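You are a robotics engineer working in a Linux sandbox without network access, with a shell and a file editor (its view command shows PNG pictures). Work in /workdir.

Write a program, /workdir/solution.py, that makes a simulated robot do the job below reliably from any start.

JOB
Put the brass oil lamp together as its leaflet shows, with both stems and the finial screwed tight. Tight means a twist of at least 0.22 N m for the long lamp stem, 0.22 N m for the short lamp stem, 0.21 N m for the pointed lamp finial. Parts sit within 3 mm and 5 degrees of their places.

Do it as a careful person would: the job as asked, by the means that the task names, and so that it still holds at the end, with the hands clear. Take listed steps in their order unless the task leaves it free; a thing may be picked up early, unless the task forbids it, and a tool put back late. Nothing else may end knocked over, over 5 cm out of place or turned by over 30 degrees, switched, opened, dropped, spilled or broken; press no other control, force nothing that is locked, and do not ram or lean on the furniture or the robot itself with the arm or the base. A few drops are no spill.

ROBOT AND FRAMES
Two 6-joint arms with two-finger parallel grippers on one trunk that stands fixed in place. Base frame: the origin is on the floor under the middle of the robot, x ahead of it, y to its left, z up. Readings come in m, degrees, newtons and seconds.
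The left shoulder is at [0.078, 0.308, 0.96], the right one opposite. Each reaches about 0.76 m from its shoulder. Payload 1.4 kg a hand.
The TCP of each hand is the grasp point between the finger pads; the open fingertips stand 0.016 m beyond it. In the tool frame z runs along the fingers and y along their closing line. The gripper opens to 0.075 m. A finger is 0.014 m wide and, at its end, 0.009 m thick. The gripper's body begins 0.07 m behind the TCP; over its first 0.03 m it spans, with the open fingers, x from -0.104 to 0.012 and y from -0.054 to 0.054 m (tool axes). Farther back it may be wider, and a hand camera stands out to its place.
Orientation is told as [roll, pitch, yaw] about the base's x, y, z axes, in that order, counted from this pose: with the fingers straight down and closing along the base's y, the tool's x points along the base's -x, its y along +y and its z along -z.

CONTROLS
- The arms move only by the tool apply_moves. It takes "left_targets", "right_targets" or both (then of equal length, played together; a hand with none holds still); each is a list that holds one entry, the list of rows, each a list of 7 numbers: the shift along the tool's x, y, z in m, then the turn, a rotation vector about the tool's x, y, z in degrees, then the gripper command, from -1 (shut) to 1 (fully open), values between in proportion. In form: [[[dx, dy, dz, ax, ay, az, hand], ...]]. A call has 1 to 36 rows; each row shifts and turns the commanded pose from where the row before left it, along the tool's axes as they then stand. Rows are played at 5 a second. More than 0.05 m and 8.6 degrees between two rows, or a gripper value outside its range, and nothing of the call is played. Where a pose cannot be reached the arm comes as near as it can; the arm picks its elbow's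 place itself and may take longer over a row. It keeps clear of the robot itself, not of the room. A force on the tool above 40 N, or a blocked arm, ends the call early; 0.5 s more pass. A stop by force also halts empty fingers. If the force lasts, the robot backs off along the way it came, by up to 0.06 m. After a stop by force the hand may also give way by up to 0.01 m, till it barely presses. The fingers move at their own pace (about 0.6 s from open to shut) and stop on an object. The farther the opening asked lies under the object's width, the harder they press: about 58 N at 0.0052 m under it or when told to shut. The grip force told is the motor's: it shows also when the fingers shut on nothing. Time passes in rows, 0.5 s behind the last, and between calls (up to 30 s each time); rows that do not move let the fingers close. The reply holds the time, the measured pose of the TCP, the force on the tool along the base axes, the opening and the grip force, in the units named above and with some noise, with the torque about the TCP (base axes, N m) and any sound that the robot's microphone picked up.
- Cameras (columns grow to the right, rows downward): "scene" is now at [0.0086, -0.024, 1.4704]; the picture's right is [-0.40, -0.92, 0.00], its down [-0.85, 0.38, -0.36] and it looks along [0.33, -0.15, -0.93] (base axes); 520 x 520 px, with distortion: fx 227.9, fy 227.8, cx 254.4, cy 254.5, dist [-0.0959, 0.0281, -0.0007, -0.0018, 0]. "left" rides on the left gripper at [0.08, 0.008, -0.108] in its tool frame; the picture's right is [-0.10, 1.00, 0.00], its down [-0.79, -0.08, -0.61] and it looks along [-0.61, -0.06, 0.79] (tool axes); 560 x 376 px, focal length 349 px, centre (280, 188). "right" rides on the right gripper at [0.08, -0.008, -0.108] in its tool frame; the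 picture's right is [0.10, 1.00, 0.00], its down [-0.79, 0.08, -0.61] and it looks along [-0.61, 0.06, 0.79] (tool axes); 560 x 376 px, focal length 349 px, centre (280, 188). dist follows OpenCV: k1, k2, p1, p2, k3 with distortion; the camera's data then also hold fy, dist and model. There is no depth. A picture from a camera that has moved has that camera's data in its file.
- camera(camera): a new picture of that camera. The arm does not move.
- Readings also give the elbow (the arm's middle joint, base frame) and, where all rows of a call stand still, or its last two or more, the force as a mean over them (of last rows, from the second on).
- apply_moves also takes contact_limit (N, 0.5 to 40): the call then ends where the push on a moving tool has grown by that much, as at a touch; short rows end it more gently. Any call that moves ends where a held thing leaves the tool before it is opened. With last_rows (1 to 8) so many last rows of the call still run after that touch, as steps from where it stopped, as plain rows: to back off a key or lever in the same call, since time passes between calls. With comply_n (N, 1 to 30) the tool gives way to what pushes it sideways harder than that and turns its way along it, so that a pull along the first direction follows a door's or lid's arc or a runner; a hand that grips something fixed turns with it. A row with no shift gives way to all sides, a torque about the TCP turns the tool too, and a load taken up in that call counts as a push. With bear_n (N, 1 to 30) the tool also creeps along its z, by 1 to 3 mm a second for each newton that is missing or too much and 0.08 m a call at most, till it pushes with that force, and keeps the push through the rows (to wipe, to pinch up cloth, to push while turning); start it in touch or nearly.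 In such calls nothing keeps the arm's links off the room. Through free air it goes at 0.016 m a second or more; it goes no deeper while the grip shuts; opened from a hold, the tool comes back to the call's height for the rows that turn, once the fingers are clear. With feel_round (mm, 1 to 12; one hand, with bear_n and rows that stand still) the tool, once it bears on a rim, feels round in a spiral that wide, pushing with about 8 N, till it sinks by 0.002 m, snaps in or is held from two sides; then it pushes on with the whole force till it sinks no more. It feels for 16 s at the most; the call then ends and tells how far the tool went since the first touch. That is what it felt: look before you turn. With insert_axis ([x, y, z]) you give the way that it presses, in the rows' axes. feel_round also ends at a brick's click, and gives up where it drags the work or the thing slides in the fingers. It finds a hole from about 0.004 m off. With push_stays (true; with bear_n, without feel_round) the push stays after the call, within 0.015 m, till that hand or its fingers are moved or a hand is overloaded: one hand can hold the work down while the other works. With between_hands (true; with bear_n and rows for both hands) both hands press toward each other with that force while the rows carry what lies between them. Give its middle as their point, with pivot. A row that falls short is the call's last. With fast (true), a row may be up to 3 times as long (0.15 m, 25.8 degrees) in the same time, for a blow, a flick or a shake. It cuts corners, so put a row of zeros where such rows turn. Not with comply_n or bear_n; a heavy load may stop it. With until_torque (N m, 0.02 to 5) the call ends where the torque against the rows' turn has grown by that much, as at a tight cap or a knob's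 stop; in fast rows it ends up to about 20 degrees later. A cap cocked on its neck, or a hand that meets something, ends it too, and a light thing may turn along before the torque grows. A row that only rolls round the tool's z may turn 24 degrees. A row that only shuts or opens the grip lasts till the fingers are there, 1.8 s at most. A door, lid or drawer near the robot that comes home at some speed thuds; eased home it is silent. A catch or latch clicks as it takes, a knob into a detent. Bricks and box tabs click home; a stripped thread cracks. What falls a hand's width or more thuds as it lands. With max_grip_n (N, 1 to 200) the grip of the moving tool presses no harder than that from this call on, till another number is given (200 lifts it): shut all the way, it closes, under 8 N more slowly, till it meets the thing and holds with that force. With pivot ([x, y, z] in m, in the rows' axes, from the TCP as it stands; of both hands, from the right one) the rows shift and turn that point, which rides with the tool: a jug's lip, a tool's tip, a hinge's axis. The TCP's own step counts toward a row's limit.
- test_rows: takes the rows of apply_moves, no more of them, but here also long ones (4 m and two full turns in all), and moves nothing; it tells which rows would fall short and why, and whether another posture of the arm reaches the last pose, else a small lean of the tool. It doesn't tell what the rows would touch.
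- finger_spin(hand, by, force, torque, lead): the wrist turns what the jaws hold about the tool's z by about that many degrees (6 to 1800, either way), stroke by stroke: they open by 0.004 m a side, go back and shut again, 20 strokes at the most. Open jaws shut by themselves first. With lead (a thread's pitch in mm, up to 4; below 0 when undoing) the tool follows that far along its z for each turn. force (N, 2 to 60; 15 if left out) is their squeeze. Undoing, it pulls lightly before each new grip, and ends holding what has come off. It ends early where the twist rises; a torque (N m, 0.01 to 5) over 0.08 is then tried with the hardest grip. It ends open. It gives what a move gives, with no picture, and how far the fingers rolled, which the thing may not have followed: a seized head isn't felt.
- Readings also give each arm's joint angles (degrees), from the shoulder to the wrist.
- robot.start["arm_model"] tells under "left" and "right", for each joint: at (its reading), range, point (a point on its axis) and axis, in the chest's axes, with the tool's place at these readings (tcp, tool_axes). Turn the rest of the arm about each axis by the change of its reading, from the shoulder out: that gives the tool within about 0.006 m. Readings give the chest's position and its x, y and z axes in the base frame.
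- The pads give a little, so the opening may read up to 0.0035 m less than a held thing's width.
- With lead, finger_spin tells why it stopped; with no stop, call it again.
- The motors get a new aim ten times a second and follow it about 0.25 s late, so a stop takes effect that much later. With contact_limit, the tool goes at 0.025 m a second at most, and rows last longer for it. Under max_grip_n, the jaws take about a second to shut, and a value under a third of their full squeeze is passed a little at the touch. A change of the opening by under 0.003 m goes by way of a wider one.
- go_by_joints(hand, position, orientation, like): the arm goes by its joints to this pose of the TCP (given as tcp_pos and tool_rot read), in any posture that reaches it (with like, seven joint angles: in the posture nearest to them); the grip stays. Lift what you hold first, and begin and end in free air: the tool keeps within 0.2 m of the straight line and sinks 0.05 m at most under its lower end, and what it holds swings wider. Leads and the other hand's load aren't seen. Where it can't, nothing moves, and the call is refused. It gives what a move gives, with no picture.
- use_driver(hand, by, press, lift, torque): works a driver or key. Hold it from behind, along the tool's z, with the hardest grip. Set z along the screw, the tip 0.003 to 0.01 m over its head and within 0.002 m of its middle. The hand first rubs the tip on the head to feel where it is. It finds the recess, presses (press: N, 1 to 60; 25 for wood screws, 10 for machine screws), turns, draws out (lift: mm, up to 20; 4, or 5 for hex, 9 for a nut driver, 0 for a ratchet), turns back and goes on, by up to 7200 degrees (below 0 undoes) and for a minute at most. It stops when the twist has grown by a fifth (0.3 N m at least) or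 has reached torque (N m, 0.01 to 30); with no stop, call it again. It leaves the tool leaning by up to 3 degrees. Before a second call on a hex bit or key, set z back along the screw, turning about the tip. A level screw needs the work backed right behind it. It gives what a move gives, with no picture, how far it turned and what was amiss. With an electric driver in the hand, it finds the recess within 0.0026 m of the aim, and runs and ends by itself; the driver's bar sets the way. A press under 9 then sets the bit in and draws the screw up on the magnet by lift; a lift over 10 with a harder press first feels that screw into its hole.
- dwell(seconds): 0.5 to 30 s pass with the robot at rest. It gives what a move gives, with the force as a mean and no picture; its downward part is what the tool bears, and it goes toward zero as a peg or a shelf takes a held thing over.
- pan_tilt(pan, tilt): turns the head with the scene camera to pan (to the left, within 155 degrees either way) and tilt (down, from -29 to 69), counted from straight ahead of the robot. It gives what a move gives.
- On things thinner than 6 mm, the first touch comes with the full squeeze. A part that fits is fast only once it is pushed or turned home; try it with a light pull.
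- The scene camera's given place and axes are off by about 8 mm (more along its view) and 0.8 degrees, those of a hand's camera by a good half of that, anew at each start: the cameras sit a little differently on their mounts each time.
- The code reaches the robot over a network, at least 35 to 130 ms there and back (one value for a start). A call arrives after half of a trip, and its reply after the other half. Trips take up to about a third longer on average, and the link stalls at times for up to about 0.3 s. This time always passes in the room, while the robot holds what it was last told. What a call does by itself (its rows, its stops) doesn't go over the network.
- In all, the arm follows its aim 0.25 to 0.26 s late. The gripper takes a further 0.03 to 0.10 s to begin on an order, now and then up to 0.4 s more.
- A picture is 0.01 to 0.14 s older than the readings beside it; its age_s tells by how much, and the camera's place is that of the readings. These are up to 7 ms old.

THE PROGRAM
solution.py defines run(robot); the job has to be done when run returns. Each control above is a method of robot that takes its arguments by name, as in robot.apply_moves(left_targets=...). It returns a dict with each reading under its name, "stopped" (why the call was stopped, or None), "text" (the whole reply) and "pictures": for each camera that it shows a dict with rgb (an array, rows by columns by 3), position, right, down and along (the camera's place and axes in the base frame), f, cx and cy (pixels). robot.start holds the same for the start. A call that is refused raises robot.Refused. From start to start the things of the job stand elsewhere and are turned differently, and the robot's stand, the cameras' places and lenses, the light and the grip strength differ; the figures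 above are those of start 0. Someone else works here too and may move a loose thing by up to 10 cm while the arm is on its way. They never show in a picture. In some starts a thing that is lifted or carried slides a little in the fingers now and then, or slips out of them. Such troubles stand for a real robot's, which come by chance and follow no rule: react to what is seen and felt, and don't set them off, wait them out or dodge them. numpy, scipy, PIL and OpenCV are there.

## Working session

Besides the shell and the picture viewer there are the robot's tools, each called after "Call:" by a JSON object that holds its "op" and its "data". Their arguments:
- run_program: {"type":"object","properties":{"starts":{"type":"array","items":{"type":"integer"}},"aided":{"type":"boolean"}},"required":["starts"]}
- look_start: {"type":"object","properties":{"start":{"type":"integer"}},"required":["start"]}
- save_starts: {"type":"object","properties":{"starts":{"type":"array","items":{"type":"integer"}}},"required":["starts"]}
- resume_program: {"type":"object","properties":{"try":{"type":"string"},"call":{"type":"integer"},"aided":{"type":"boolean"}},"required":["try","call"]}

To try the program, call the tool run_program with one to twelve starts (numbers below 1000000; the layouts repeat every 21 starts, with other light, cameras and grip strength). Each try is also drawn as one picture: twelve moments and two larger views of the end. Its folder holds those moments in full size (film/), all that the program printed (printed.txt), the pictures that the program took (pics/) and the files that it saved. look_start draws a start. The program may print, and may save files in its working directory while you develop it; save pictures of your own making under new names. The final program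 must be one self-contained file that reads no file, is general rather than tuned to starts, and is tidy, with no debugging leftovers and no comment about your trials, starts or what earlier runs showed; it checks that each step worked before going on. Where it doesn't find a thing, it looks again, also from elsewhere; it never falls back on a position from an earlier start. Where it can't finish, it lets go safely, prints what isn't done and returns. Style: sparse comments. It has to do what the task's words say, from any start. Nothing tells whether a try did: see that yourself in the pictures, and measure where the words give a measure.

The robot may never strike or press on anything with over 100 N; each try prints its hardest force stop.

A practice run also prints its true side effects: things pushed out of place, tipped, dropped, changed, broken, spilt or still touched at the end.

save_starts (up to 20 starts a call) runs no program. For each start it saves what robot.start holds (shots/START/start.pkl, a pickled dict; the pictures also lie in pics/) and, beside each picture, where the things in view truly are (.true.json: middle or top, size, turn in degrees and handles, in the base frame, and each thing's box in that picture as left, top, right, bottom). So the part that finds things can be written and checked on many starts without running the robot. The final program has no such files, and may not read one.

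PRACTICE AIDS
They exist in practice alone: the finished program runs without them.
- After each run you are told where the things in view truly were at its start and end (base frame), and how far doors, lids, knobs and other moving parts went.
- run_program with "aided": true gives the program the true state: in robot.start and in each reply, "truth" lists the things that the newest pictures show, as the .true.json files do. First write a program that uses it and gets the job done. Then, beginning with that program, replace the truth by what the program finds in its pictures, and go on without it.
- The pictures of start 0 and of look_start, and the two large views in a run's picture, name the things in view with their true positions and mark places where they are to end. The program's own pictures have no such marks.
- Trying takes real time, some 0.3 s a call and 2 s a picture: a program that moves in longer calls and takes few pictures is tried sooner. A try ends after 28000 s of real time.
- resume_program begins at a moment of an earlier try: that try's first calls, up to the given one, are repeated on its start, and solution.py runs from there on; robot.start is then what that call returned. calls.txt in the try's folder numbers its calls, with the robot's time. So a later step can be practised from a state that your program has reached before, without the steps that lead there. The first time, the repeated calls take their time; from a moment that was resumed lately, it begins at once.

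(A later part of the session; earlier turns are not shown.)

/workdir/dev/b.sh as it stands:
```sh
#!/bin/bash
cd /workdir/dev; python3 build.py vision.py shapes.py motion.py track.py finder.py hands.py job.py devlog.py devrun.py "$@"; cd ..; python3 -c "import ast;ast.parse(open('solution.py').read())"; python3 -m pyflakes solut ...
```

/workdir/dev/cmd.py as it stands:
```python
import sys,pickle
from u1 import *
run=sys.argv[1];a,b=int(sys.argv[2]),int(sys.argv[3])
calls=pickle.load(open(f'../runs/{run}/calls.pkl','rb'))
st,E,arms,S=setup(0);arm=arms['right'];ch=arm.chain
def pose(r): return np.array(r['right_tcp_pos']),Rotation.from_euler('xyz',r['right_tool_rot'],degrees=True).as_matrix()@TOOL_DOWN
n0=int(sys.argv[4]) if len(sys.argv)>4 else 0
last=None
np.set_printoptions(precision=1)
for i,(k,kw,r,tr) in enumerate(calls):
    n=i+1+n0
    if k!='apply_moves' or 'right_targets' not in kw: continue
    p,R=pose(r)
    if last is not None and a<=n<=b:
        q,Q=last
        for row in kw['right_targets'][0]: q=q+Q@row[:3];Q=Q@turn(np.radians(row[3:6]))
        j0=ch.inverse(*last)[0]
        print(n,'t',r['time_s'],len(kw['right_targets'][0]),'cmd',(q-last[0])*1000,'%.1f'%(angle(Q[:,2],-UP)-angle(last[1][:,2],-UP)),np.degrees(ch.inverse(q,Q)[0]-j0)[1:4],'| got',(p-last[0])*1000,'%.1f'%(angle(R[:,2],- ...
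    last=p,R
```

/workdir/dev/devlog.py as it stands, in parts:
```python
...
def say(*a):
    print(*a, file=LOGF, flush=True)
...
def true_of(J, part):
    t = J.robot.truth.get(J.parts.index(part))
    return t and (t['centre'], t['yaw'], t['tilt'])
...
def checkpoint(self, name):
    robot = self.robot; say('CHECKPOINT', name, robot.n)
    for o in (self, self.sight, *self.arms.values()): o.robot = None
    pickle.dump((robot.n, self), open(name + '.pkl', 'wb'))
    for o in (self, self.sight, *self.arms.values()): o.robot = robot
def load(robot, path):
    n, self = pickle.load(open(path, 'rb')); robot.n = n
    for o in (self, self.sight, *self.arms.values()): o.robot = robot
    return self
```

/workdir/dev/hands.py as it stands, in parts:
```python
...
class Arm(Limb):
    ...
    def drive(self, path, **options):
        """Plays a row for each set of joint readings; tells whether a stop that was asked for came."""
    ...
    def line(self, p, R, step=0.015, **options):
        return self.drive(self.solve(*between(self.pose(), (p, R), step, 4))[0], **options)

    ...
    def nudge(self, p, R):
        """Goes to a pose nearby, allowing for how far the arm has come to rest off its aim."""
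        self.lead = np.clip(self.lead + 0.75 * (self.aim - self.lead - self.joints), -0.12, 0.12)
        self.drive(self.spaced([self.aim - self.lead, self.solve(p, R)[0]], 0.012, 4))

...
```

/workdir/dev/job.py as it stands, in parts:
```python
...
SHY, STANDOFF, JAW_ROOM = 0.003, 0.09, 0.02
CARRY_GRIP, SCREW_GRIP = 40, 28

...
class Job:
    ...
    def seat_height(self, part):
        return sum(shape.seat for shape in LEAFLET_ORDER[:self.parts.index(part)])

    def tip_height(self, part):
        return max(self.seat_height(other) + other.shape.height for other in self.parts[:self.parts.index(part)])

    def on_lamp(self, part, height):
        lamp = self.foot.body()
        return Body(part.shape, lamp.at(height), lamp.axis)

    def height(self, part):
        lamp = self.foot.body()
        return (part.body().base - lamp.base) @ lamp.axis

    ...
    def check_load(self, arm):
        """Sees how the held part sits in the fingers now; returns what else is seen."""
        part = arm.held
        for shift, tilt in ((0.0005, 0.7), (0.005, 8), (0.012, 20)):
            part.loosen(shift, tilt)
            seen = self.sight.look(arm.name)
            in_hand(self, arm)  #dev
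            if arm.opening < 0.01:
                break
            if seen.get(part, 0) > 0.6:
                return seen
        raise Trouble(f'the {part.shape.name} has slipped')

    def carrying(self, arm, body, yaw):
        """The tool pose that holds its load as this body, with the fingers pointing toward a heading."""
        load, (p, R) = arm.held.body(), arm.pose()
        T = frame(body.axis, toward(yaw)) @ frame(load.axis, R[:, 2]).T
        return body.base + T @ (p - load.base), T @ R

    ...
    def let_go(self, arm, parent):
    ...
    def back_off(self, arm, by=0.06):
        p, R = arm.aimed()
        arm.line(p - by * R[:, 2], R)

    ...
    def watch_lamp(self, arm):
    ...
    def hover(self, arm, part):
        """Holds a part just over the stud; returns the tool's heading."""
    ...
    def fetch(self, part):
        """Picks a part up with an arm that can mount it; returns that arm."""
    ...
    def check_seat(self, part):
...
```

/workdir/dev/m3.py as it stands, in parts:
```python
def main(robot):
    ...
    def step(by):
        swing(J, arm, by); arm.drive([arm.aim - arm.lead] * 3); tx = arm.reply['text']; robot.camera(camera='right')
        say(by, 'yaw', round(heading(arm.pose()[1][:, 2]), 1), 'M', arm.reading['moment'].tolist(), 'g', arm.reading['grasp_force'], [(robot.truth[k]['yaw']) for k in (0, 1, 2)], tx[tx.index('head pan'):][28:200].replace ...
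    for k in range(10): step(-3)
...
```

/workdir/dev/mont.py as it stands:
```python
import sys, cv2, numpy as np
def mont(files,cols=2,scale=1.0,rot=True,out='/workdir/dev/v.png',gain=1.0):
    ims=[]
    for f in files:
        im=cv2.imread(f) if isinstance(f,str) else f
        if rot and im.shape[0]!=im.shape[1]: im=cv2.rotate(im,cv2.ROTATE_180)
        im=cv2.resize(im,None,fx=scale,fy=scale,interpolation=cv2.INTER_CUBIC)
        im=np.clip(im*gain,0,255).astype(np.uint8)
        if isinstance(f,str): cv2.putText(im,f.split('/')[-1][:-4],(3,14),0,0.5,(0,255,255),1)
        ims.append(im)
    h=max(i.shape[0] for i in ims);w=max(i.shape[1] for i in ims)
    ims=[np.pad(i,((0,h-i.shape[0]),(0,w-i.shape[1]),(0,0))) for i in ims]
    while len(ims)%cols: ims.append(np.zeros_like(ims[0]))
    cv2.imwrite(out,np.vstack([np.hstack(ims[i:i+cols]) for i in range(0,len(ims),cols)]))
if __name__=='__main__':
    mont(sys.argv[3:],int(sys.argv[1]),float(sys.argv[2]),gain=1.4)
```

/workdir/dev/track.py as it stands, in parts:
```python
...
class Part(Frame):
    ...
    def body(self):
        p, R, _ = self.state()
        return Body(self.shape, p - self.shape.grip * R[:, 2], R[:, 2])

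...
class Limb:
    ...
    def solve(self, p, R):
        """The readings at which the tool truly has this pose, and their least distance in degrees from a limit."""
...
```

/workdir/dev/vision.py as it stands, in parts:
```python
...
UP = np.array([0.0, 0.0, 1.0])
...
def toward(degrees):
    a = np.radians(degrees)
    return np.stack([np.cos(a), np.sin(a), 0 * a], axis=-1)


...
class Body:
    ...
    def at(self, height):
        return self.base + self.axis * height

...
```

```bash
cd /workdir/runs/015_start0; cut -c1-170 log.txt | sed -n '14,200p' | grep -v "^  File\|^    " | head -70; grep "in hand" log.txt | tail -8; ls d*.jpg | tr '\n' ' '; cd ../../dev; python3 cmd.py 015_start0 34 40 15
```

```text
   over [-0.4  0.4] h 3.1 F [-0.7 -0.8  0.3] ([0.429, -0.097, 0.834], -32.0, 0)
   touch [ 0.  -0.1] h -2.4 F [-5.5 -2.5 10.2] ([0.429, -0.097, 0.829], -32.0, 0)
   down [0.7 0.6] h -8.0 F [-0.7  0.3  0.2] ([0.43, -0.097, 0.823], -38.0, 9)
[36] look right [0.4 0.2 0.3] [ 0.  -0.1 -0. ] lamp 0.53/222 
[37] look right [0.2 0.1 0.2] [-0. -0.  0.] lamp 0.75/160 drip 0.71/524 
   seen [-0.5 -0.3] h -7.7 F [-0.7  0.3  0.2] ([0.43, -0.097, 0.823], -38.0, 9)
   up [-0.4 -0.4] h 12.7 F [-0.1  0.5 -5.6] ([0.43, -0.097, 0.842], -38.0, 9)
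TRY twist [0. 0. 0.]
[40] look right [0.1 0.1 0.1] [ 0. -0.  0.] lamp 0.93/69 drip 0.75/533 
   over [1.2 0.1] h 4.2 F [ 2.3  1.9 -1.5] ([0.43, -0.098, 0.835], -38.0, 0)
   touch [2.9 0.7] h -1.5 F [-2.5 -0.4  4.3] ([0.431, -0.098, 0.83], -39.0, 0)
   down [6.3 3.9] h -1.8 F [-3.4 -2.1  5. ] ([0.435, -0.096, 0.83], -42.0, 1)
[46] look right [0.8 0.3 0.4] [ 0.1 -0.2 -0.1] lamp 0.92/75 drip 0.58/558 bead 0.75/25 ['FRESH bead']
[47] look right [0.6 0.3 0.3] [ 0.1 -0.1 -0.1] lamp 0.92/76 drip 0.61/560 bead 0.72/26 
   seen [7.4 2.7] h -0.7 F [-3.4 -2.1  5. ] ([0.435, -0.096, 0.83], -42.0, 1)
   up [9.2 3.5] h 13.1 F [ 0.4 -0.3 -7. ] ([0.436, -0.095, 0.842], -42.0, 1)
TRY twist [1.5 0.  0. ]
[50] look right [-0.2 -0.3 -0.2] [-0.1  0.1 -0.1] lamp 0.92/60 drip 0.59/568 bead 0.66/32 
[51] look right [-0.2 -0.3 -0.1] [-0.   0.1 -0. ] lamp 0.94/59 drip 0.60/559 bead 0.68/32 
   over [ 0.9 -0.2] h 4.3 F [ 1.2  0.  -2.6] ([0.428, -0.098, 0.835], -42.0, 0)
   touch [ 1.1 -0.4] h -4.5 F [ 0.7  0.7 -0.1] ([0.428, -0.098, 0.827], -42.0, 1)
   down [1.7 0.8] h -7.3 F [-2.1 -2.6 -2.2] ([0.429, -0.098, 0.823], -41.0, 1)
[57] look right [-0. -0. -0.] [ 0.  0. -0.] lamp 0.68/104 drip 0.61/561 bead 0.73/25 
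   seen [1.5 0.6] h -7.1 F [-2.1 -2.6 -2.2] ([0.429, -0.098, 0.823], -41.0, 1)
   up [1.8 2.3] h 14.3 F [ 1.2 -0.3 -6.7] ([0.429, -0.096, 0.844], -42.0, 1)
TRY twist [ 0.  -1.5  0. ]
[60] look right [-0.2  0.4  0. ] [0.  0.  0.1] lamp 0.93/47 drip 0.60/568 bead 0.62/38 
[61] look right [-0.2  0.2 -0. ] [-0.   0.   0.1] lamp 0.94/49 drip 0.61/565 bead 0.67/36 
   over [ 0.4 -1.8] h 4.2 F [-0.2  0.4  0.2] ([0.428, -0.101, 0.835], -42.0, 0)
   touch [ 1.5 -0.5] h -1.7 F [-6.  -4.   8.7] ([0.429, -0.1, 0.83], -42.0, 1)
   down [5. 3.] h -1.2 F [-1.7 -1.5  3.7] ([0.432, -0.097, 0.83], -41.0, 2)
[67] look right [0.6 0.1 0.3] [ 0.1 -0.1 -0.1] lamp 0.90/75 drip 0.59/566 bead 0.70/33 
[68] look right [0.5 0.1 0.3] [ 0.1 -0.1 -0.1] lamp 0.91/75 drip 0.60/569 bead 0.71/33 
[69] look right [0.5 0.1 0.3] [ 0.1 -0.1 -0.1] lamp 0.91/75 drip 0.59/565 bead 0.74/33 
Traceback (most recent call last):
sol.Trouble: the drip dish has slipped

      in hand [-2.4  0.   3.9] lean 52.9 side 0.2 op 30.0
      in hand [-2.4  0.   3.8] lean 53.0 side 0.2 op 30.0
      in hand [-2.4  0.1  3.9] lean 52.9 side 0.2 op 30.0
      in hand [-2.4  0.1  3.9] lean 52.9 side 0.2 op 30.0
      in hand [-2.4  0.1  3.9] lean 52.9 side 0.2 op 30.0
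      in hand [-2.4  0.1  4. ] lean 53.2 side 0.2 op 30.0
      in hand [-2.5  0.2  4.1] lean 53.2 side 0.2 op 30.0
      in hand [-2.4  0.1  4.1] lean 53.2 side 0.2 op 30.0
d018.jpg d020.jpg d022.jpg d025.jpg d027.jpg d028.jpg d030.jpg d036.jpg d037.jpg d040.jpg d046.jpg d047.jpg d050.jpg d051.jpg d057.jpg d060.jpg d061.jpg d067.jpg d068.jpg d069.jpg 34 t 61.0 5 cmd [-0.4 -0.1 -9.1] -0.0 [ 1.3  0.9 -2.1] | got [ 0.3 -0.5 -5.6] 0.1 [ 0.8  0.6 -1.5] lean 41.3 F [-5.5, -2.5, 10.2]  0
35 t 62.2 3 cmd [-0.1 -0.  -3. ] -0.0 [ 0.4  0.3 -0.7] | got [ 0.6  0.7 -5.6] 0.0 [ 1.   0.2 -1.2] lean 41.3 F [-0.7, 0.3, 0.2]  9
38 t 65.0 5 cmd [ 1.7  0.7 22.9] 0.3 [-3.1 -2.1  4.9] | got [ 0.6 -0.2 20.5] 0.1 [-2.9 -1.8  4.6] lean 41.4 F [-0.1, 0.5, -5.6]  9
39 t 66.7 5 cmd [-3.5 -1.9 -0.2] 8.7 [ -3.   10.4 -16.1] | got [-4.5 -2.7 -2.5] 7.9 [ -2.7  10.1 -15.3] lean 49.3 F [4.6, 3.7, -4.7]  1
```

```bash
cd /workdir/runs/015_start0; python3 ../../dev/mont.py 3 1.1 d030.jpg d036.jpg d037.jpg d040.jpg d057.jpg d069.jpg; cd ../../dev; sed -i 's/gain=1.4)/gain=1.0 if sys.argv[3].endswith("jpg") else 1.4)/' mont.py; cd ../runs/015_start0; python3 ../../dev/mont.py 3 1.1 d030.jpg d036.jpg d037.jpg d040.jpg d057.jpg d069.jpg
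```

```text
(no output)
```

View /workdir/dev/v.png

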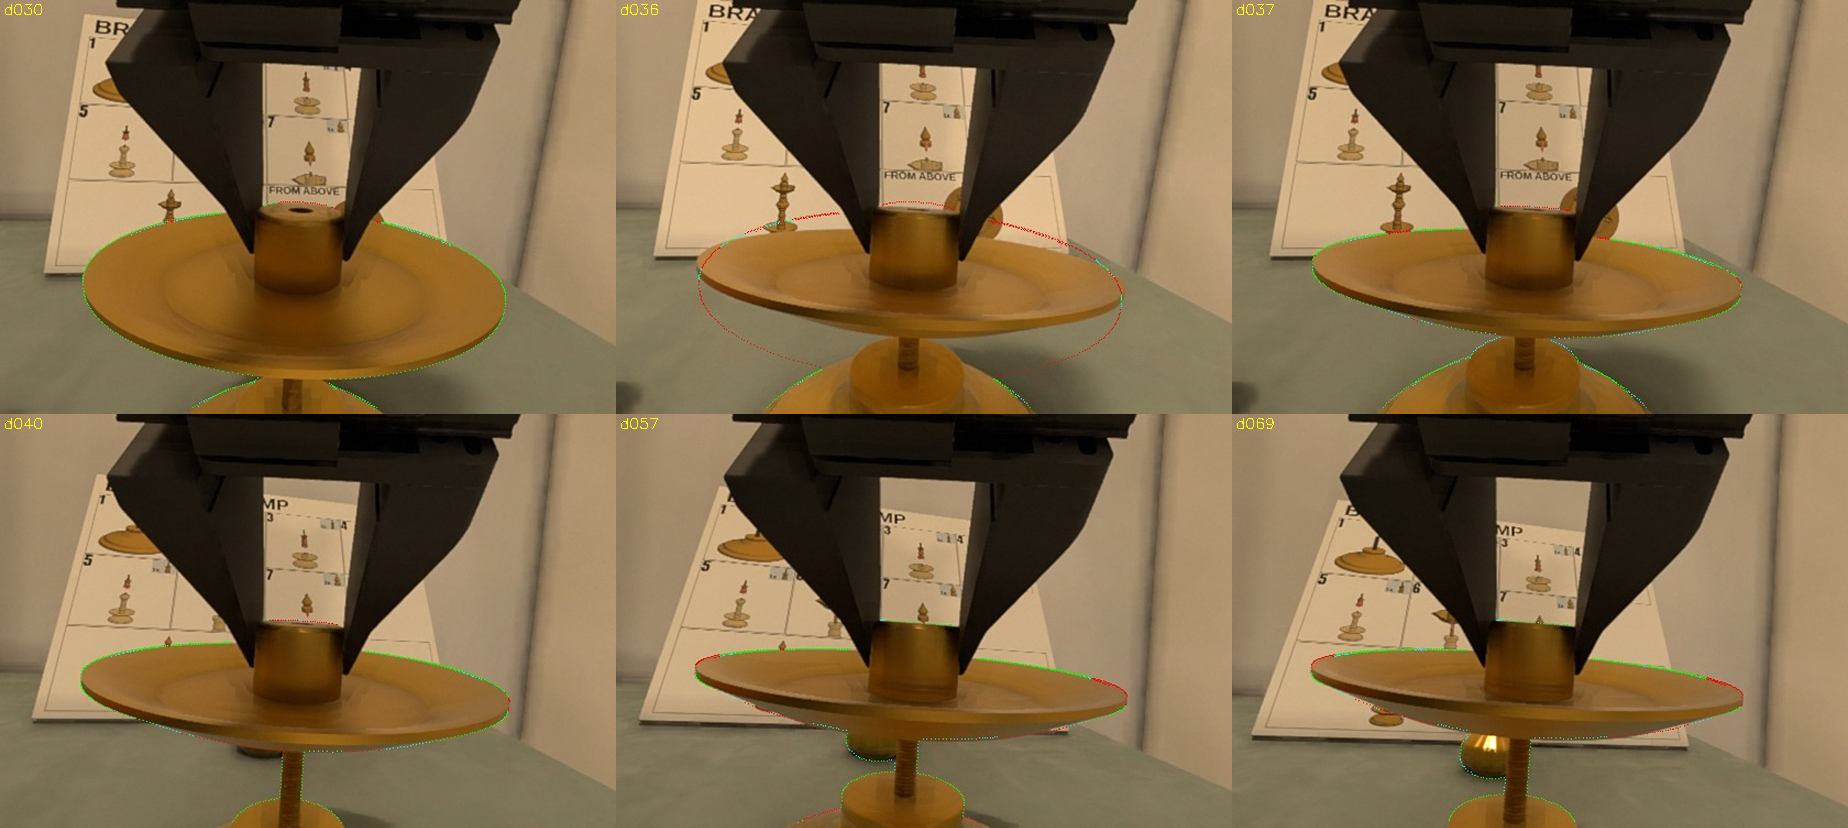

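```bash
cd /workdir/dev; sed -i 's/CARRY_GRIP, SCREW_GRIP = 40, 28/CARRY_GRIP, SCREW_GRIP = 60, 28/; s/if seen.get(part, 0) > 0.6:/if seen.get(part, 0) > 0.5:/' job.py
cat > e1.py <<'E'
def main(robot):
    J = load(robot, '/workdir/runs/013_start0/drip.pkl'); part = J.parts[1]
    for part in J.parts[1:3]:
      arm = J.fetch(part); yaw = J.hover(arm, part); tip = J.tip_height(part); A = np.array([toward(yaw), toward(yaw + 90)])
      def over(h, d=0, by=0): p, R = J.carrying(arm, J.on_lamp(part, h), yaw + by); return p + d, R
      def off(): return '%s h %4.1f' % (A @ (part.body().base - J.foot.body().at(tip)) * 1000, (J.height(part) - tip) * 1000)
      trials = [[-1, 0], [-2, 0], [-3, 0], [-1, 1], [-1, -1], [-1, 0], [-2, 0.5], [-1, 2], [-1, -2], [-4, 0], [0, 0], [1, 0], [2, 0], [-1, 0]]
      for n, d0 in enumerate(trials):
        d = np.array(d0) @ A / 1000
        for k, above in enumerate((0.009, 0.006, 0.004, 0.003)):
            arm.nudge(*over(tip + above, d))
        a = off()
        arm.line(*over(tip - 0.006, d), 0.002); b = off(); F = np.r_[A @ arm.reading['force'], arm.reading['force'][2]]
        J.watch_lamp(arm); bb = part.body(); p, R = arm.pose()
        say('TRY', d0, a, '|', b, 'F', F, '|', off(), 'lean %.1f' % np.degrees(np.arctan2(-(bb.axis @ R)[0], -(bb.axis @ R)[2])), true_of(J, part))
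        if n < len(trials) - 1: p, R = arm.pose(); arm.line(p + (tip + 0.012 - J.height(part)) * UP, R, 0.005); J.watch_lamp(arm)
      if part.shape.tight: break
      arm.line(*over(J.seat_height(part) - 0.001), 0.003, contact_limit=12); say('seat', off()); J.let_go(arm, J.foot); J.back_off(arm); J.check_seat(part); checkpoint(J, 'long')
E
./b.sh e1.py
```

```text
(no output)
```

Call:
{"op": "resume_program", "data": {"try": "runs/013_start0", "call": 15, "aided": true}}

```text
start 0: the program ran to its end; ended at 217 s after 165 calls; force stops 0; side effects: bl long is still touched; picture: runs/016_start0/film.png
truly, at the start (base frame, m): lamp foot middle [0.428, -0.098, 0.773], turned -47.0 degrees; round drip dish middle [0.667, -0.116, 0.744], turned -44.0 degrees; ribbed lamp bead middle [0.567, 0.025, 0.745], turned 0.0 degrees; spouted oil dish middle [0.574, -0.291, 0.745], turned -67.0 degrees; long lamp stem middle [0.349, 0.032, 0.79], turned 133.0 degrees; short lamp stem middle [0.3, -0.039, 0.777], turned -137.0 degrees; pointed lamp finial middle [0.468, -0.249, 0.762], turned 125.0 degrees; red sweet box tuck flap middle [0.271, 0.49, 0.731], turned to -0.0 degrees (shut 90.0, open 0.0); red sweet box lid middle [0.21, 0.429, 0.731], turned to -0.0 degrees (shut 90.0, open 0.0); red sweet box right lid wing middle [0.285, 0.354, 0.731], turned to 0.0 degrees (shut 90.0, open 0.0); red sweet box back wall middle [0.146, 0.365, 0.731], turned to -0.0 degrees (shut 90.0, open 0.0); red sweet box right back ear middle [0.227, 0.282, 0.731], turned to 0.0 degrees (shut 90.0, open 0.0); red sweet box right outer wall middle [0.17, 0.211, 0.731], turned to -0.0 degrees (shut 90.0, open 0.0); red sweet box right wall top middle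 [0.196, 0.186, 0.731], turned to 0.0 degrees (shut 90.0, open 0.0); red sweet box right inner wall middle [0.221, 0.161, 0.731], turned to 0.0 degrees (shut 90.0, open 0.0); red sweet box left inner wall middle [-0.058, 0.44, 0.731], turned to 0.0 degrees (shut 90.0, open 0.0)
truly, at the end (base frame, m): lamp foot middle [0.429, -0.098, 0.773], turned -47.0 degrees; round drip dish middle [0.429, -0.098, 0.79], turned -33.0 degrees; ribbed lamp bead middle [0.567, 0.025, 0.745], turned 0.0 degrees; long lamp stem middle [0.428, -0.097, 0.885], turned 111.0 degrees; short lamp stem middle [0.3, -0.039, 0.777], turned -137.0 degrees; pointed lamp finial middle [0.468, -0.249, 0.762], turned 125.0 degrees; red sweet box lid middle [0.21, 0.429, 0.731], turned to -0.0 degrees (shut 90.0, open 0.0); red sweet box tuck flap middle [0.271, 0.49, 0.731], turned to -0.0 degrees (shut 90.0, open 0.0); red sweet box back wall middle [0.146, 0.365, 0.731], turned to -0.0 degrees (shut 90.0, open 0.0); red sweet box right lid wing middle [0.285, 0.354, 0.731], turned to 0.0 degrees (shut 90.0, open 0.0); red sweet box right back ear middle [0.227, 0.282, 0.731], turned to 0.0 degrees (shut 90.0, open 0.0); leaflet middle [0.682, 0.131, 0.863], turned -46.0 degrees; red sweet box left inner wall middle [-0.058, 0.44, 0.731], turned to 0.0 degrees (shut 90.0, open 0.0); red sweet box right inner wall middle [0.221, 0.161, 0.731], turned to 0.0 degrees (shut 90.0, open 0.0); fennel candy box middle [-0.078, 0.622, 0.739], turned -40.0 degrees; leaflet middle [0.024, 0.809, 0.863], turned -45.0 degrees
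truly, parts that move: red sweet box tuck flap turns from 90 (shut) to 0 (open) degrees: -0 at the start, -0 to -0 on the way, -0 at the end; red sweet box lid turns from 90 (shut) to 0 (open) degrees: -0 at the start, -0 to -0 on the way, -0 at the end; red sweet box right lid wing turns from 90 (shut) to 0 (open) degrees: 0 at the start, 0 to 0 on the way, 0 at the end; red sweet box back wall turns from 90 (shut) to 0 (open) degrees: -0 at the start, -0 to -0 on the way, -0 at the end; red sweet box right back ear turns from 90 (shut) to 0 (open) degrees: 0 at the start, 0 to 0 on the way, 0 at the end; red sweet box right outer wall turns from 90 (shut) to 0 (open) degrees: -0 at the start, -0 to -0 on the way, -0 at the end; red sweet box right wall top turns from 90 (shut) to 0 (open) degrees: 0 at the start, 0 to 0 on the way, 0 at the end; red sweet box right inner wall turns from 90 (shut) to 0 (open) degrees: 0 at the start, 0 to 0 on the way, 0 at the end
EXC Trouble('the lamp is out of sight')
```

```bash
cd /workdir/runs/; cd $(ls -d */ | tail -1); grep -v "look\|in hand\|  up \| down " log.txt | cut -c1-190
```

```text
pick drip dish right 0 40
[23] shut t=47 tcp [ 660.1 -111.4  760. ] aim- [ 0.2 -1.8 -1.5] [-0.1  0.1 -0.2] F [6.1 1.8 0. ] M [0.1, 0.25, 0.02] op 31.0 g 58.6
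TRY [-1, 0] [-0.7  0.9] h  2.4 | [-0.6  0. ] h -2.6 F [-7.2  0.3 11.9] | [1.4 0.6] h -1.4 lean 40.2 ([0.429, -0.097, 0.83], -32.0, 1)
TRY [-2, 0] [-2.8 -0.1] h  2.9 | [-2.9 -1. ] h -2.4 F [-8.3 -0.  15. ] | [-0.9  1.1] h -1.3 lean 40.3 ([0.426, -0.098, 0.83], -32.0, 0)
TRY [-3, 0] [-3.  -0.6] h  3.3 | [-2.3 -0.4] h -5.9 F [ 0.4  0.5 -0.5] | [-1.5 -0.5] h -5.1 lean 40.2 ([0.428, -0.098, 0.825], -32.0, 0)
TRY [-1, 1] [-1.   0.4] h  3.3 | [-0.7  0.4] h -2.1 F [-4.4  0.7 11.7] | [1.5 0.1] h -0.9 lean 40.3 ([0.43, -0.097, 0.83], -32.0, 1)
TRY [-1, -1] [-1.8 -1. ] h  1.1 | [-1.4 -1.1] h -6.8 F [0.4 0.8 0.2] | [-0.8 -0.5] h -6.1 lean 40.3 ([0.429, -0.098, 0.824], -32.0, 0)
TRY [-1, 0] [-1.8  0.3] h  1.4 | [-0.9 -0.2] h -2.5 F [-10.    0.7  15. ] | [ 1.6 -0.4] h -1.1 lean 41.0 ([0.43, -0.097, 0.83], -33.0, 1)
TRY [-2, 0.5] [-1.8  0.2] h  3.4 | [-2.3  0.7] h -5.1 F [ 0.2 -0.4 -0.3] | [-2.2  0.2] h -4.7 lean 41.2 ([0.428, -0.098, 0.825], -33.0, 0)
TRY [-1, 2] [-1.   2.7] h  2.8 | [-0.9  3.1] h -2.1 F [-6.8 -0.4 14.8] | [1.4 3.2] h -0.9 lean 41.4 ([0.429, -0.094, 0.83], -33.0, 0)
TRY [-1, -2] [-1.8 -2.5] h  2.6 | [-1.4 -3. ] h -2.0 F [-6.3 -0.3 11.9] | [ 0.4 -1.8] h -0.8 lean 41.4 ([0.43, -0.099, 0.83], -33.0, 0)
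TRY [-4, 0] [-4.3  1.1] h  2.7 | [-3.6  1.3] h -2.1 F [-6.1 -0.7 13.3] | [-1.9  0.2] h -1.0 lean 41.5 ([0.427, -0.099, 0.83], -33.0, 0)
TRY [0, 0] [-0.5  0.2] h  2.5 | [-0.4  0.2] h -2.2 F [-7.5 -0.1 12.7] | [1.7 1.1] h -1.0 lean 41.7 ([0.429, -0.096, 0.83], -33.0, 0)
TRY [1, 0] [0.9 0.1] h  3.5 | [ 1.7 -0.3] h -1.9 F [-6.6 -0.1 12.9] | [3.2 1.1] h -0.9 lean 41.8 ([0.431, -0.095, 0.83], -33.0, 0)
TRY [2, 0] [ 1.5 -0.1] h  2.8 | [ 0.7 -0.4] h -2.4 F [-8.3  2.  12.5] | [2.6 0.6] h -1.0 lean 41.9 ([0.43, -0.096, 0.83], -33.0, 0)
TRY [-1, 0] [-0.9  0. ] h  3.6 | [-1. -1.] h -6.0 F [-1.6  1.2 -1.9] | [-1.1 -0.3] h -5.3 lean 41.9 ([0.429, -0.098, 0.825], -33.0, 0)
seat [-0.2  0.1] h -40.6
   seat -0.2
CHECKPOINT long 142
pick long stem right 0 40
[151] shut t=187 tcp [343.3  35.3 807.6] aim- [-0.5 -0.8 -0.1] [-0.1  0.1 -0.1] F [-0.7 -0.8  3.5] M [-0.07, 0.11, -0.01] op 32.9 g 58.1
TRY [-1, 0] [ 0.4 -0.4] h  2.4 | [ 5.1 -0.5] h -1.3 F [-1.  -0.3  4.2] | [5.3 0.4] h -0.5 lean 42.4 ([0.431, -0.096, 0.876], 111.0, 1)
TRY [-2, 0] [-1.9  0.5] h  4.1 | [1.2 0.1] h -1.7 F [-4.7  0.2  4.3] | [-0.6 -0.8] h -0.5 lean 45.6 ([0.428, -0.099, 0.876], 111.0, 1)
TRY [-3, 0] [-3.1 -0.3] h  3.5 | [ 0.8 -0.5] h -1.5 F [-6.1 -0.1  5.7] | [0.1 0.5] h -0.6 lean 47.9 ([0.427, -0.098, 0.876], 111.0, 2)
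Traceback (most recent call last):
  File "solution.py", line 1536, in run
    try: main(robot)
         ~~~~^^^^^^^
  File "solution.py", line 1556, in main
    if n < len(trials) - 1: p, R = arm.pose(); arm.line(p + (tip + 0.012 - J.height(part)) * UP, R, 0.005); J.watch_lamp(arm)
                                                                                                            ~~~~~~~~~~~~^^^^^
  File "solution.py", line 1306, in watch_lamp
    raise Trouble('the lamp is out of sight')
sol.Trouble: the lamp is out of sight
```

```bash
cd /workdir/dev; cat > e1.py <<'E'
def main(robot):
    J = load(robot, '/workdir/runs/013_start0/drip.pkl'); part = J.parts[1]
    for part in J.parts[1:3]:
      arm = J.fetch(part); yaw = J.hover(arm, part); tip = J.tip_height(part); A = np.array([toward(yaw), toward(yaw + 90)])
      def over(h, d=0, by=0): p, R = J.carrying(arm, J.on_lamp(part, h), yaw + by); return p + d, R
      def off(): return '%s h %4.1f' % (A @ (part.body().base - J.foot.body().at(tip)) * 1000, (J.height(part) - tip) * 1000)
      trials = [[-1.5, 0], [0, 0], [-1.5, 1.5], [-3, -1], [1, -1], [-1.5, 0]]
      for n, d0 in enumerate(trials):
        d = np.array(d0) @ A / 1000
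        for k, above in enumerate((0.009, 0.005, 0.003, 0.002)):
            arm.nudge(*over(tip + above, d))
        a = off(); t0 = arm.reply['time_s']
        try: arm.drive([arm.aim - arm.lead] * 3, bear_n=5, insert_axis=(-UP @ arm.pose()[1]).tolist(), feel_round=4)
        except Trouble as e: pass
        tx = arm.reply['text']; say(tx[tx.index('head pan'):][30:500])
        b = off(); F = np.r_[A @ arm.reading['force'], arm.reading['force'][2]]
        try: J.check_load(arm)
        except Trouble as e: say(e)
        bb = part.body(); p, R = arm.pose()
        say('TRY', d0, a, '|', b, 'F', F, '|', off(), 'lean %.1f' % np.degrees(np.arctan2(-(bb.axis @ R)[0], -(bb.axis @ R)[2])), true_of(J, part), 'dt %.1f' % (arm.reply['time_s'] - t0))
        arm.aim = arm.joints
        if n < len(trials) - 1:
            p, R = arm.pose(); arm.lead *= 0.5; arm.line(p + (tip + 0.018 - J.height(part)) * UP, R, 0.005); J.check_load(arm); say('up', off())
      if part.shape.tight: break
      arm.line(*over(J.seat_height(part) - 0.001), 0.003, contact_limit=12); say('seat', off()); J.let_go(arm, J.foot); J.back_off(arm); J.check_seat(part); checkpoint(J, 'long')
E
./b.sh e1.py; grep -n "look" ../runs/016_start0/log.txt | tail -4; cd ../runs/016_start0; python3 ../../dev/mont.py 3 1.0 $(ls d*.jpg | tail -7 | head -6)
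```

```text
100:[170] look right [ 0.5 -0.2  0.3] [-0.  -0.1 -0.1] drip 0.93/63 long 0.55/200 bead 0.93/28 
103:[172] look right [-0.2 -0.6 -0.3] [-0.1  0.1 -0.1] drip 0.94/23 long 0.59/218 bead 0.89/27 
105:[178] look right [0.5 0.3 0.4] [ 0.1 -0.1  0. ] drip 0.89/49 long 0.54/212 bead 0.90/26 
108:[180] look right [-0.6  0.  -0.4] [-0.   0.1  0.1] drip 0.97/7 long 0.60/224 bead 0.93/25 
```

Call:
{"op": "resume_program", "data": {"try": "runs/013_start0", "call": 15, "aided": true}}

```text
start 0: the program ran to its end; ended at 195 s after 65 calls; force stops 0; side effects: none; picture: runs/017_start0/film.png
truly, at the start (base frame, m): lamp foot middle [0.428, -0.098, 0.773], turned -47.0 degrees; round drip dish middle [0.667, -0.116, 0.744], turned -44.0 degrees; ribbed lamp bead middle [0.567, 0.025, 0.745], turned 0.0 degrees; spouted oil dish middle [0.574, -0.291, 0.745], turned -67.0 degrees; long lamp stem middle [0.349, 0.032, 0.79], turned 133.0 degrees; short lamp stem middle [0.3, -0.039, 0.777], turned -137.0 degrees; pointed lamp finial middle [0.468, -0.249, 0.762], turned 125.0 degrees; red sweet box tuck flap middle [0.271, 0.49, 0.731], turned to -0.0 degrees (shut 90.0, open 0.0); red sweet box lid middle [0.21, 0.429, 0.731], turned to -0.0 degrees (shut 90.0, open 0.0); red sweet box right lid wing middle [0.285, 0.354, 0.731], turned to 0.0 degrees (shut 90.0, open 0.0); red sweet box back wall middle [0.146, 0.365, 0.731], turned to -0.0 degrees (shut 90.0, open 0.0); red sweet box right back ear middle [0.227, 0.282, 0.731], turned to 0.0 degrees (shut 90.0, open 0.0); red sweet box right outer wall middle [0.17, 0.211, 0.731], turned to -0.0 degrees (shut 90.0, open 0.0); red sweet box right wall top middle [0.196,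 0.186, 0.731], turned to 0.0 degrees (shut 90.0, open 0.0); red sweet box right inner wall middle [0.221, 0.161, 0.731], turned to 0.0 degrees (shut 90.0, open 0.0); red sweet box left inner wall middle [-0.058, 0.44, 0.731], turned to 0.0 degrees (shut 90.0, open 0.0)
truly, at the end (base frame, m): lamp foot middle [0.402, -0.116, 0.773], turned -45.0 degrees; round drip dish middle [0.402, -0.116, 0.79], turned -44.0 degrees; ribbed lamp bead middle [0.567, 0.025, 0.745], turned 0.0 degrees; spouted oil dish middle [0.574, -0.291, 0.745], turned -67.0 degrees; long lamp stem middle [0.349, 0.032, 0.79], turned 133.0 degrees; short lamp stem middle [0.3, -0.039, 0.777], turned -137.0 degrees; pointed lamp finial middle [0.468, -0.249, 0.762], turned 125.0 degrees; red sweet box lid middle [0.21, 0.429, 0.731], turned to -0.0 degrees (shut 90.0, open 0.0); red sweet box tuck flap middle [0.271, 0.49, 0.731], turned to -0.0 degrees (shut 90.0, open 0.0); red sweet box back wall middle [0.146, 0.365, 0.731], turned to -0.0 degrees (shut 90.0, open 0.0); red sweet box right lid wing middle [0.285, 0.354, 0.731], turned to 0.0 degrees (shut 90.0, open 0.0); red sweet box right back ear middle [0.227, 0.282, 0.731], turned to 0.0 degrees (shut 90.0, open 0.0); red sweet box right inner wall middle [0.221, 0.161, 0.731], turned to 0.0 degrees (shut 90.0, open 0.0); red sweet box left inner wall middle [-0.058, 0.44, 0.731], turned to 0.0 degrees (shut 90.0, open 0.0); fennel candy box middle [-0.078, 0.622, 0.739], turned -40.0 degrees; red sweet box right wall top middle [0.196, 0.186, 0.731], turned to 0.0 degrees (shut 90.0, open 0.0)
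truly, parts that move: red sweet box tuck flap turns from 90 (shut) to 0 (open) degrees: -0 at the start, -0 to -0 on the way, -0 at the end; red sweet box lid turns from 90 (shut) to 0 (open) degrees: -0 at the start, -0 to -0 on the way, -0 at the end; red sweet box right lid wing turns from 90 (shut) to 0 (open) degrees: 0 at the start, 0 to 0 on the way, 0 at the end; red sweet box back wall turns from 90 (shut) to 0 (open) degrees: -0 at the start, -0 to -0 on the way, -0 at the end; red sweet box right back ear turns from 90 (shut) to 0 (open) degrees: 0 at the start, 0 to 0 on the way, 0 at the end; red sweet box right outer wall turns from 90 (shut) to 0 (open) degrees: -0 at the start, -0 to -0 on the way, -0 at the end; red sweet box right wall top turns from 90 (shut) to 0 (open) degrees: 0 at the start, 0 to 0 on the way, 0 at the end; red sweet box right inner wall turns from 90 (shut) to 0 (open) degrees: 0 at the start, 0 to 0 on the way, 0 at the end
EXC Trouble('the drip dish has been moved')
```

```bash
cd /workdir/runs/; cd $(ls -d */ | tail -1); grep -v "look\|in hand\|  up \| down " log.txt | cut -c1-290
```

```text
pick drip dish right 0 40
[23] shut t=47 tcp [ 659.6 -112.6  757.6] aim- [ 0.6 -0.7  0.6] [ 0.   0.  -0.1] F [ 7.4  2.6 -1.6] M [-0.05, -0.11, -0.03] op 31.0 g 58.6

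      miss drip dish [ 66.3 398. ] False
      miss bead [ 0. 17.] False
      miss lamp foot [ 85.2 382. ] False
      miss lamp foot [ 36.8 149. ] True
      miss drip dish [ 60.5 462. ] False
      miss bead [ 0. 50.] False
      miss lamp foot [ 50.1 186. ] True
TRY [-1.5, 0] [-1.   0.8] h  1.3 | [-7.1 -4.1] h -41.2 F [ 8.4  1.1 -6. ] | [25.4  3.5] h -41.1 lean 46.9 ([0.424, -0.103, 0.79], -38.0, 1) dt 19.8
up [-12.8  -3.6] h  3.6

      miss lamp foot [ 71.3 204. ] False
      miss lamp foot [ 73.6 252. ] True
TRY [0, 0] [-2.2 -0. ] h  1.6 | [-8.8  2.6] h -42.5 F [-12.4   0.7  21.3] | [31.5  0.1] h -42.8 lean 50.2 ([0.41, -0.111, 0.79], -46.0, 0) dt 16.2
      miss bead [ 5.9 50. ] True
up [30.1  3.5] h 12.7

      miss lamp foot [ 78.4 165. ] True
TRY [-1.5, 1.5] [-1.5  1.7] h  2.1 | [-9.6  0.7] h -10.2 F [-12.2   1.3   7.9] | [-32.7   3. ] h -7.8 lean 45.1 ([0.372, -0.129, 0.822], -43.0, 11) dt 11.2
up [-48.9   1.1] h  7.4
  [58] apply_moves stopped: stopped in row 3 (right hand): it sank and bears again, or is held from two sides; the commanded pose is now the measured one
stopped in row 3 (right hand): it sank and bears again, or is held from two sides; the commanded pose is now the measured one
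TRY [-3, -1] [-3. -1.] h  2.6 | [-1.2 -1.3] h -40.8 F [-0.4  1.1  2.7] | [-1.3 -0.1] h -40.5 lean 45.8 ([0.411, -0.111, 0.79], -42.0, 0) dt 5.9
up [-1.8 -0. ] h 17.2
  [66] apply_moves stopped: stopped in row 3 (right hand): it sank and bears again, or is held from two sides; the commanded pose is now the measured one
stopped in row 3 (right hand): it sank and bears again, or is held from two sides; the commanded pose is now the measured one
TRY [1, -1] [ 1.2 -0.6] h  1.9 | [-1.7 -0.1] h -40.1 F [-1.5 -0.2 -1.5] | [-1.7  0. ] h -40.3 lean 46.6 ([0.41, -0.111, 0.79], -42.0, 0) dt 11.7
up [-5.  -0.3] h 13.2
  [74] TRUE MOVE lamp foot [0.41, -0.111, 0.773] [0.403, -0.116, 0.773] 0

      miss lamp foot [ 60. 210.] False
      miss drip dish [207.5 559. ] False
      miss lamp foot [ 84.1 251. ] True
      miss drip dish [207.5 559. ] False
      miss lamp foot [105.2 274. ] True
TRY [-1.5, 0] [-0.6 -1.1] h  2.3 | [-8.9 -2.6] h -42.0 F [-9.5  3.8 17.1] | [29.7  1.6] h -41.8 lean 51.3 ([0.403, -0.116, 0.79], -44.0, 1) dt 19.4
  [77] apply_moves stopped: stopped in row 3 (right hand): the force on the tool changed by as much as was asked; the commanded pose now lies on the row's line, as far along as t
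seat [29.8  2.3] h -39.7
      miss lamp foot [ 18. 115.] True
      miss bead [11.3 45. ] True
      miss drip dish [142.1 384. ] False
Traceback (most recent call last):
  File "solution.py", line 1536, in run
    try: main(robot)
         ~~~~^^^^^^^
  File "solution.py", line 1565, in main
    arm.line(*over(J.seat_height(part) - 0.001), 0.003, contact_limit=12); say('seat', off()); J.let_go(arm, J.foot); J.back_off(arm); J.check_seat(part); checkpoint(J, 'long')
                                                                                                                                       ~~~~~~~~~~~~^^^^^^
  File "solution.py", line 1423, in check_seat
    self.see(arm, part)
    ~~~~~~~~^^^^^^^^^^^
  File "solution.py", line 1204, in see
    raise Trouble(f'the {part.shape.name} has been moved')
sol.Trouble: the drip dish has been moved
```

View /workdir/dev/v.png

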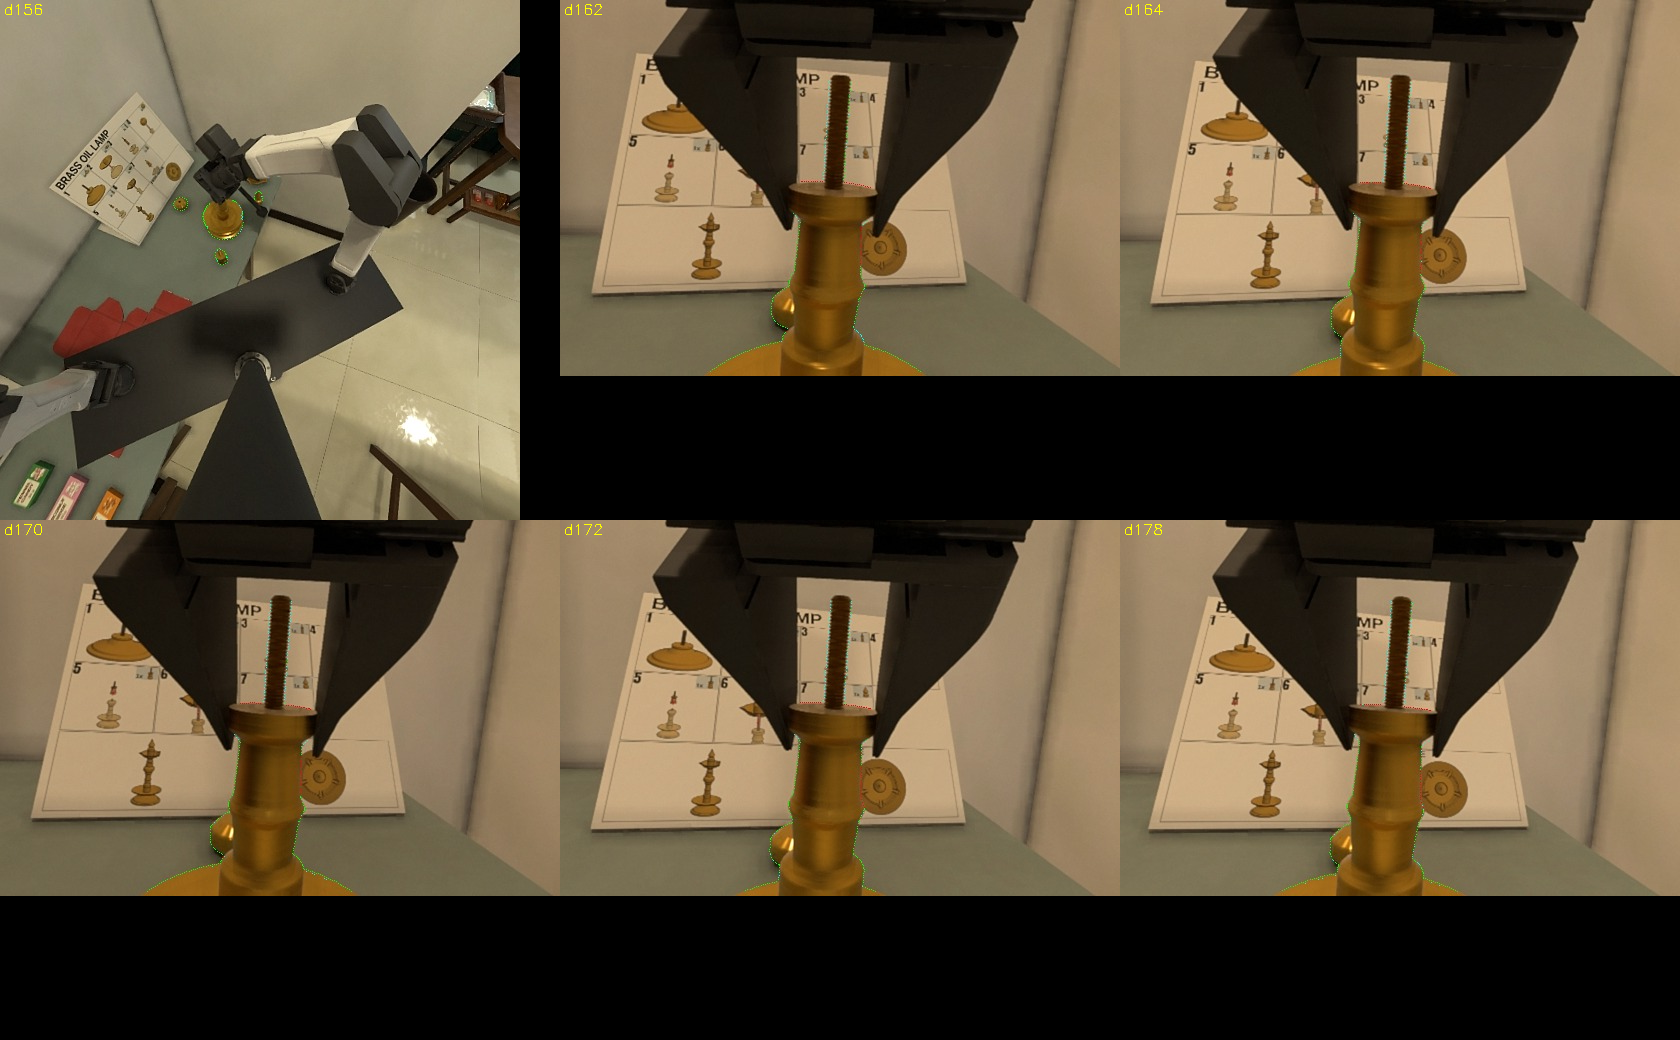

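```bash
cd /workdir/dev; cat > e1.py <<'E'
def main(robot):
    J = load(robot, '/workdir/runs/013_start0/drip.pkl'); part = J.parts[1]
    for part in J.parts[1:3]:
      arm = J.fetch(part); yaw = J.hover(arm, part); tip = J.tip_height(part); A = np.array([toward(yaw), toward(yaw + 90)])
      def over(h, d=0, by=0): p, R = J.carrying(arm, J.on_lamp(part, h), yaw + by); return p + d, R
      def off(): return '%s h %4.1f' % (A @ (part.body().base - J.foot.body().at(tip)) * 1000, (J.height(part) - tip) * 1000)
      trials = [[0, 0], [0, 1], [0, -1], [-1.5, 0], [1.5, 0], [0, 0], [-3, 0.5], [-1.5, -1], [0, 2], [0, 0], [-1, 0]]
      for n, d0 in enumerate(trials):
        d = (np.array(d0) + [-3, 0]) @ A / 1000
        for k, above in enumerate((0.008, 0.004, 0.002)):
            arm.nudge(*over(tip + above, d))
        a = off(); p, R = over(tip, d); s = np.arange(1, 37) / 36
        path = p + np.c_[0.002 * s, 0.002 * np.sin(2 * np.pi * 4.5 * s), -0.001 - 0.005 * s] @ np.vstack([A, UP])
        res = []
        for chunk in (path[:12], path[12:24], path[24:]):
            arm.drive(arm.solve(chunk, np.array([R] * 12))[0]); res.append(off())
        F = np.r_[A @ arm.reading['force'], arm.reading['force'][2]]
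        J.check_load(arm); bb = part.body(); p, R = arm.pose()
        say('TRY', d0, a, '|', *res, 'F', F, '|', off(), 'lean %.1f' % np.degrees(np.arctan2(-(bb.axis @ R)[0], -(bb.axis @ R)[2])), true_of(J, part)[::2])
        if n < len(trials) - 1: p, R = arm.pose(); arm.line(p + (tip + 0.012 - J.height(part)) * UP, R, 0.005); J.check_load(arm)
      if part.shape.tight: break
      arm.line(*over(J.seat_height(part) - 0.001), 0.003, contact_limit=12); say('seat', off()); J.let_go(arm, J.foot); J.back_off(arm); J.check_seat(part); checkpoint(J, 'long')
E
./b.sh e1.py
```

```text
(no output)
```

Call:
{"op": "resume_program", "data": {"try": "runs/013_start0", "call": 15, "aided": true}}

```text
start 0: the program ran to its end; ended at 391 s after 225 calls; force stops 0; side effects: bl long is still touched; picture: runs/018_start0/film.png
truly, at the start (base frame, m): lamp foot middle [0.428, -0.098, 0.773], turned -47.0 degrees; round drip dish middle [0.667, -0.116, 0.744], turned -44.0 degrees; ribbed lamp bead middle [0.567, 0.025, 0.745], turned 0.0 degrees; spouted oil dish middle [0.574, -0.291, 0.745], turned -67.0 degrees; long lamp stem middle [0.349, 0.032, 0.79], turned 133.0 degrees; short lamp stem middle [0.3, -0.039, 0.777], turned -137.0 degrees; pointed lamp finial middle [0.468, -0.249, 0.762], turned 125.0 degrees; red sweet box tuck flap middle [0.271, 0.49, 0.731], turned to -0.0 degrees (shut 90.0, open 0.0); red sweet box lid middle [0.21, 0.429, 0.731], turned to -0.0 degrees (shut 90.0, open 0.0); red sweet box right lid wing middle [0.285, 0.354, 0.731], turned to 0.0 degrees (shut 90.0, open 0.0); red sweet box back wall middle [0.146, 0.365, 0.731], turned to -0.0 degrees (shut 90.0, open 0.0); red sweet box right back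 ear middle [0.227, 0.282, 0.731], turned to 0.0 degrees (shut 90.0, open 0.0); red sweet box right outer wall middle [0.17, 0.211, 0.731], turned to -0.0 degrees (shut 90.0, open 0.0); red sweet box right wall top middle [0.196, 0.186, 0.731], turned to 0.0 degrees (shut 90.0, open 0.0); red sweet box right inner wall middle [0.221, 0.161, 0.731], turned to 0.0 degrees (shut 90.0, open 0.0); red sweet box left inner wall middle [-0.058, 0.44, 0.731], turned to 0.0 degrees (shut 90.0, open 0.0)
truly, at the end (base frame, m): lamp foot middle [0.429, -0.097, 0.773], turned -47.0 degrees; round drip dish middle [0.43, -0.097, 0.79], turned -33.0 degrees; ribbed lamp bead middle [0.567, 0.025, 0.745], turned 0.0 degrees; spouted oil dish middle [0.574, -0.291, 0.745], turned -67.0 degrees; long lamp stem middle [0.428, -0.097, 0.876], turned 108.0 degrees; short lamp stem middle [0.3, -0.039, 0.777], turned -137.0 degrees; red sweet box lid middle [0.21, 0.429, 0.731], turned to -0.0 degrees (shut 90.0, open 0.0); red sweet box tuck flap middle [0.271, 0.49, 0.731], turned to -0.0 degrees (shut 90.0, open 0.0); red sweet box back wall middle [0.146, 0.365, 0.731], turned to -0.0 degrees (shut 90.0, open 0.0); red sweet box right lid wing middle [0.285, 0.354, 0.731], turned to 0.0 degrees (shut 90.0, open 0.0); red sweet box right back ear middle [0.227, 0.282, 0.731], turned to 0.0 degrees (shut 90.0, open 0.0); leaflet middle [0.682, 0.131, 0.863], turned -46.0 degrees; red sweet box left inner wall middle [-0.058, 0.44, 0.731], turned to 0.0 degrees (shut 90.0, open 0.0); red sweet box right inner wall middle [0.221, 0.161, 0.731], turned to 0.0 degrees (shut 90.0, open 0.0); fennel candy box middle [-0.078, 0.622, 0.739], turned -40.0 degrees; leaflet middle [0.024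, 0.809, 0.863], turned -45.0 degrees
truly, parts that move: red sweet box tuck flap turns from 90 (shut) to 0 (open) degrees: -0 at the start, -0 to -0 on the way, -0 at the end; red sweet box lid turns from 90 (shut) to 0 (open) degrees: -0 at the start, -0 to -0 on the way, -0 at the end; red sweet box right lid wing turns from 90 (shut) to 0 (open) degrees: 0 at the start, 0 to 0 on the way, 0 at the end; red sweet box back wall turns from 90 (shut) to 0 (open) degrees: -0 at the start, -0 to -0 on the way, -0 at the end; red sweet box right back ear turns from 90 (shut) to 0 (open) degrees: 0 at the start, 0 to 0 on the way, 0 at the end; red sweet box right outer wall turns from 90 (shut) to 0 (open) degrees: -0 at the start, -0 to -0 on the way, -0 at the end; red sweet box right wall top turns from 90 (shut) to 0 (open) degrees: 0 at the start, 0 to 0 on the way, 0 at the end; red sweet box right inner wall turns from 90 (shut) to 0 (open) degrees: 0 at the start, 0 to 0 on the way, 0 at the end
```

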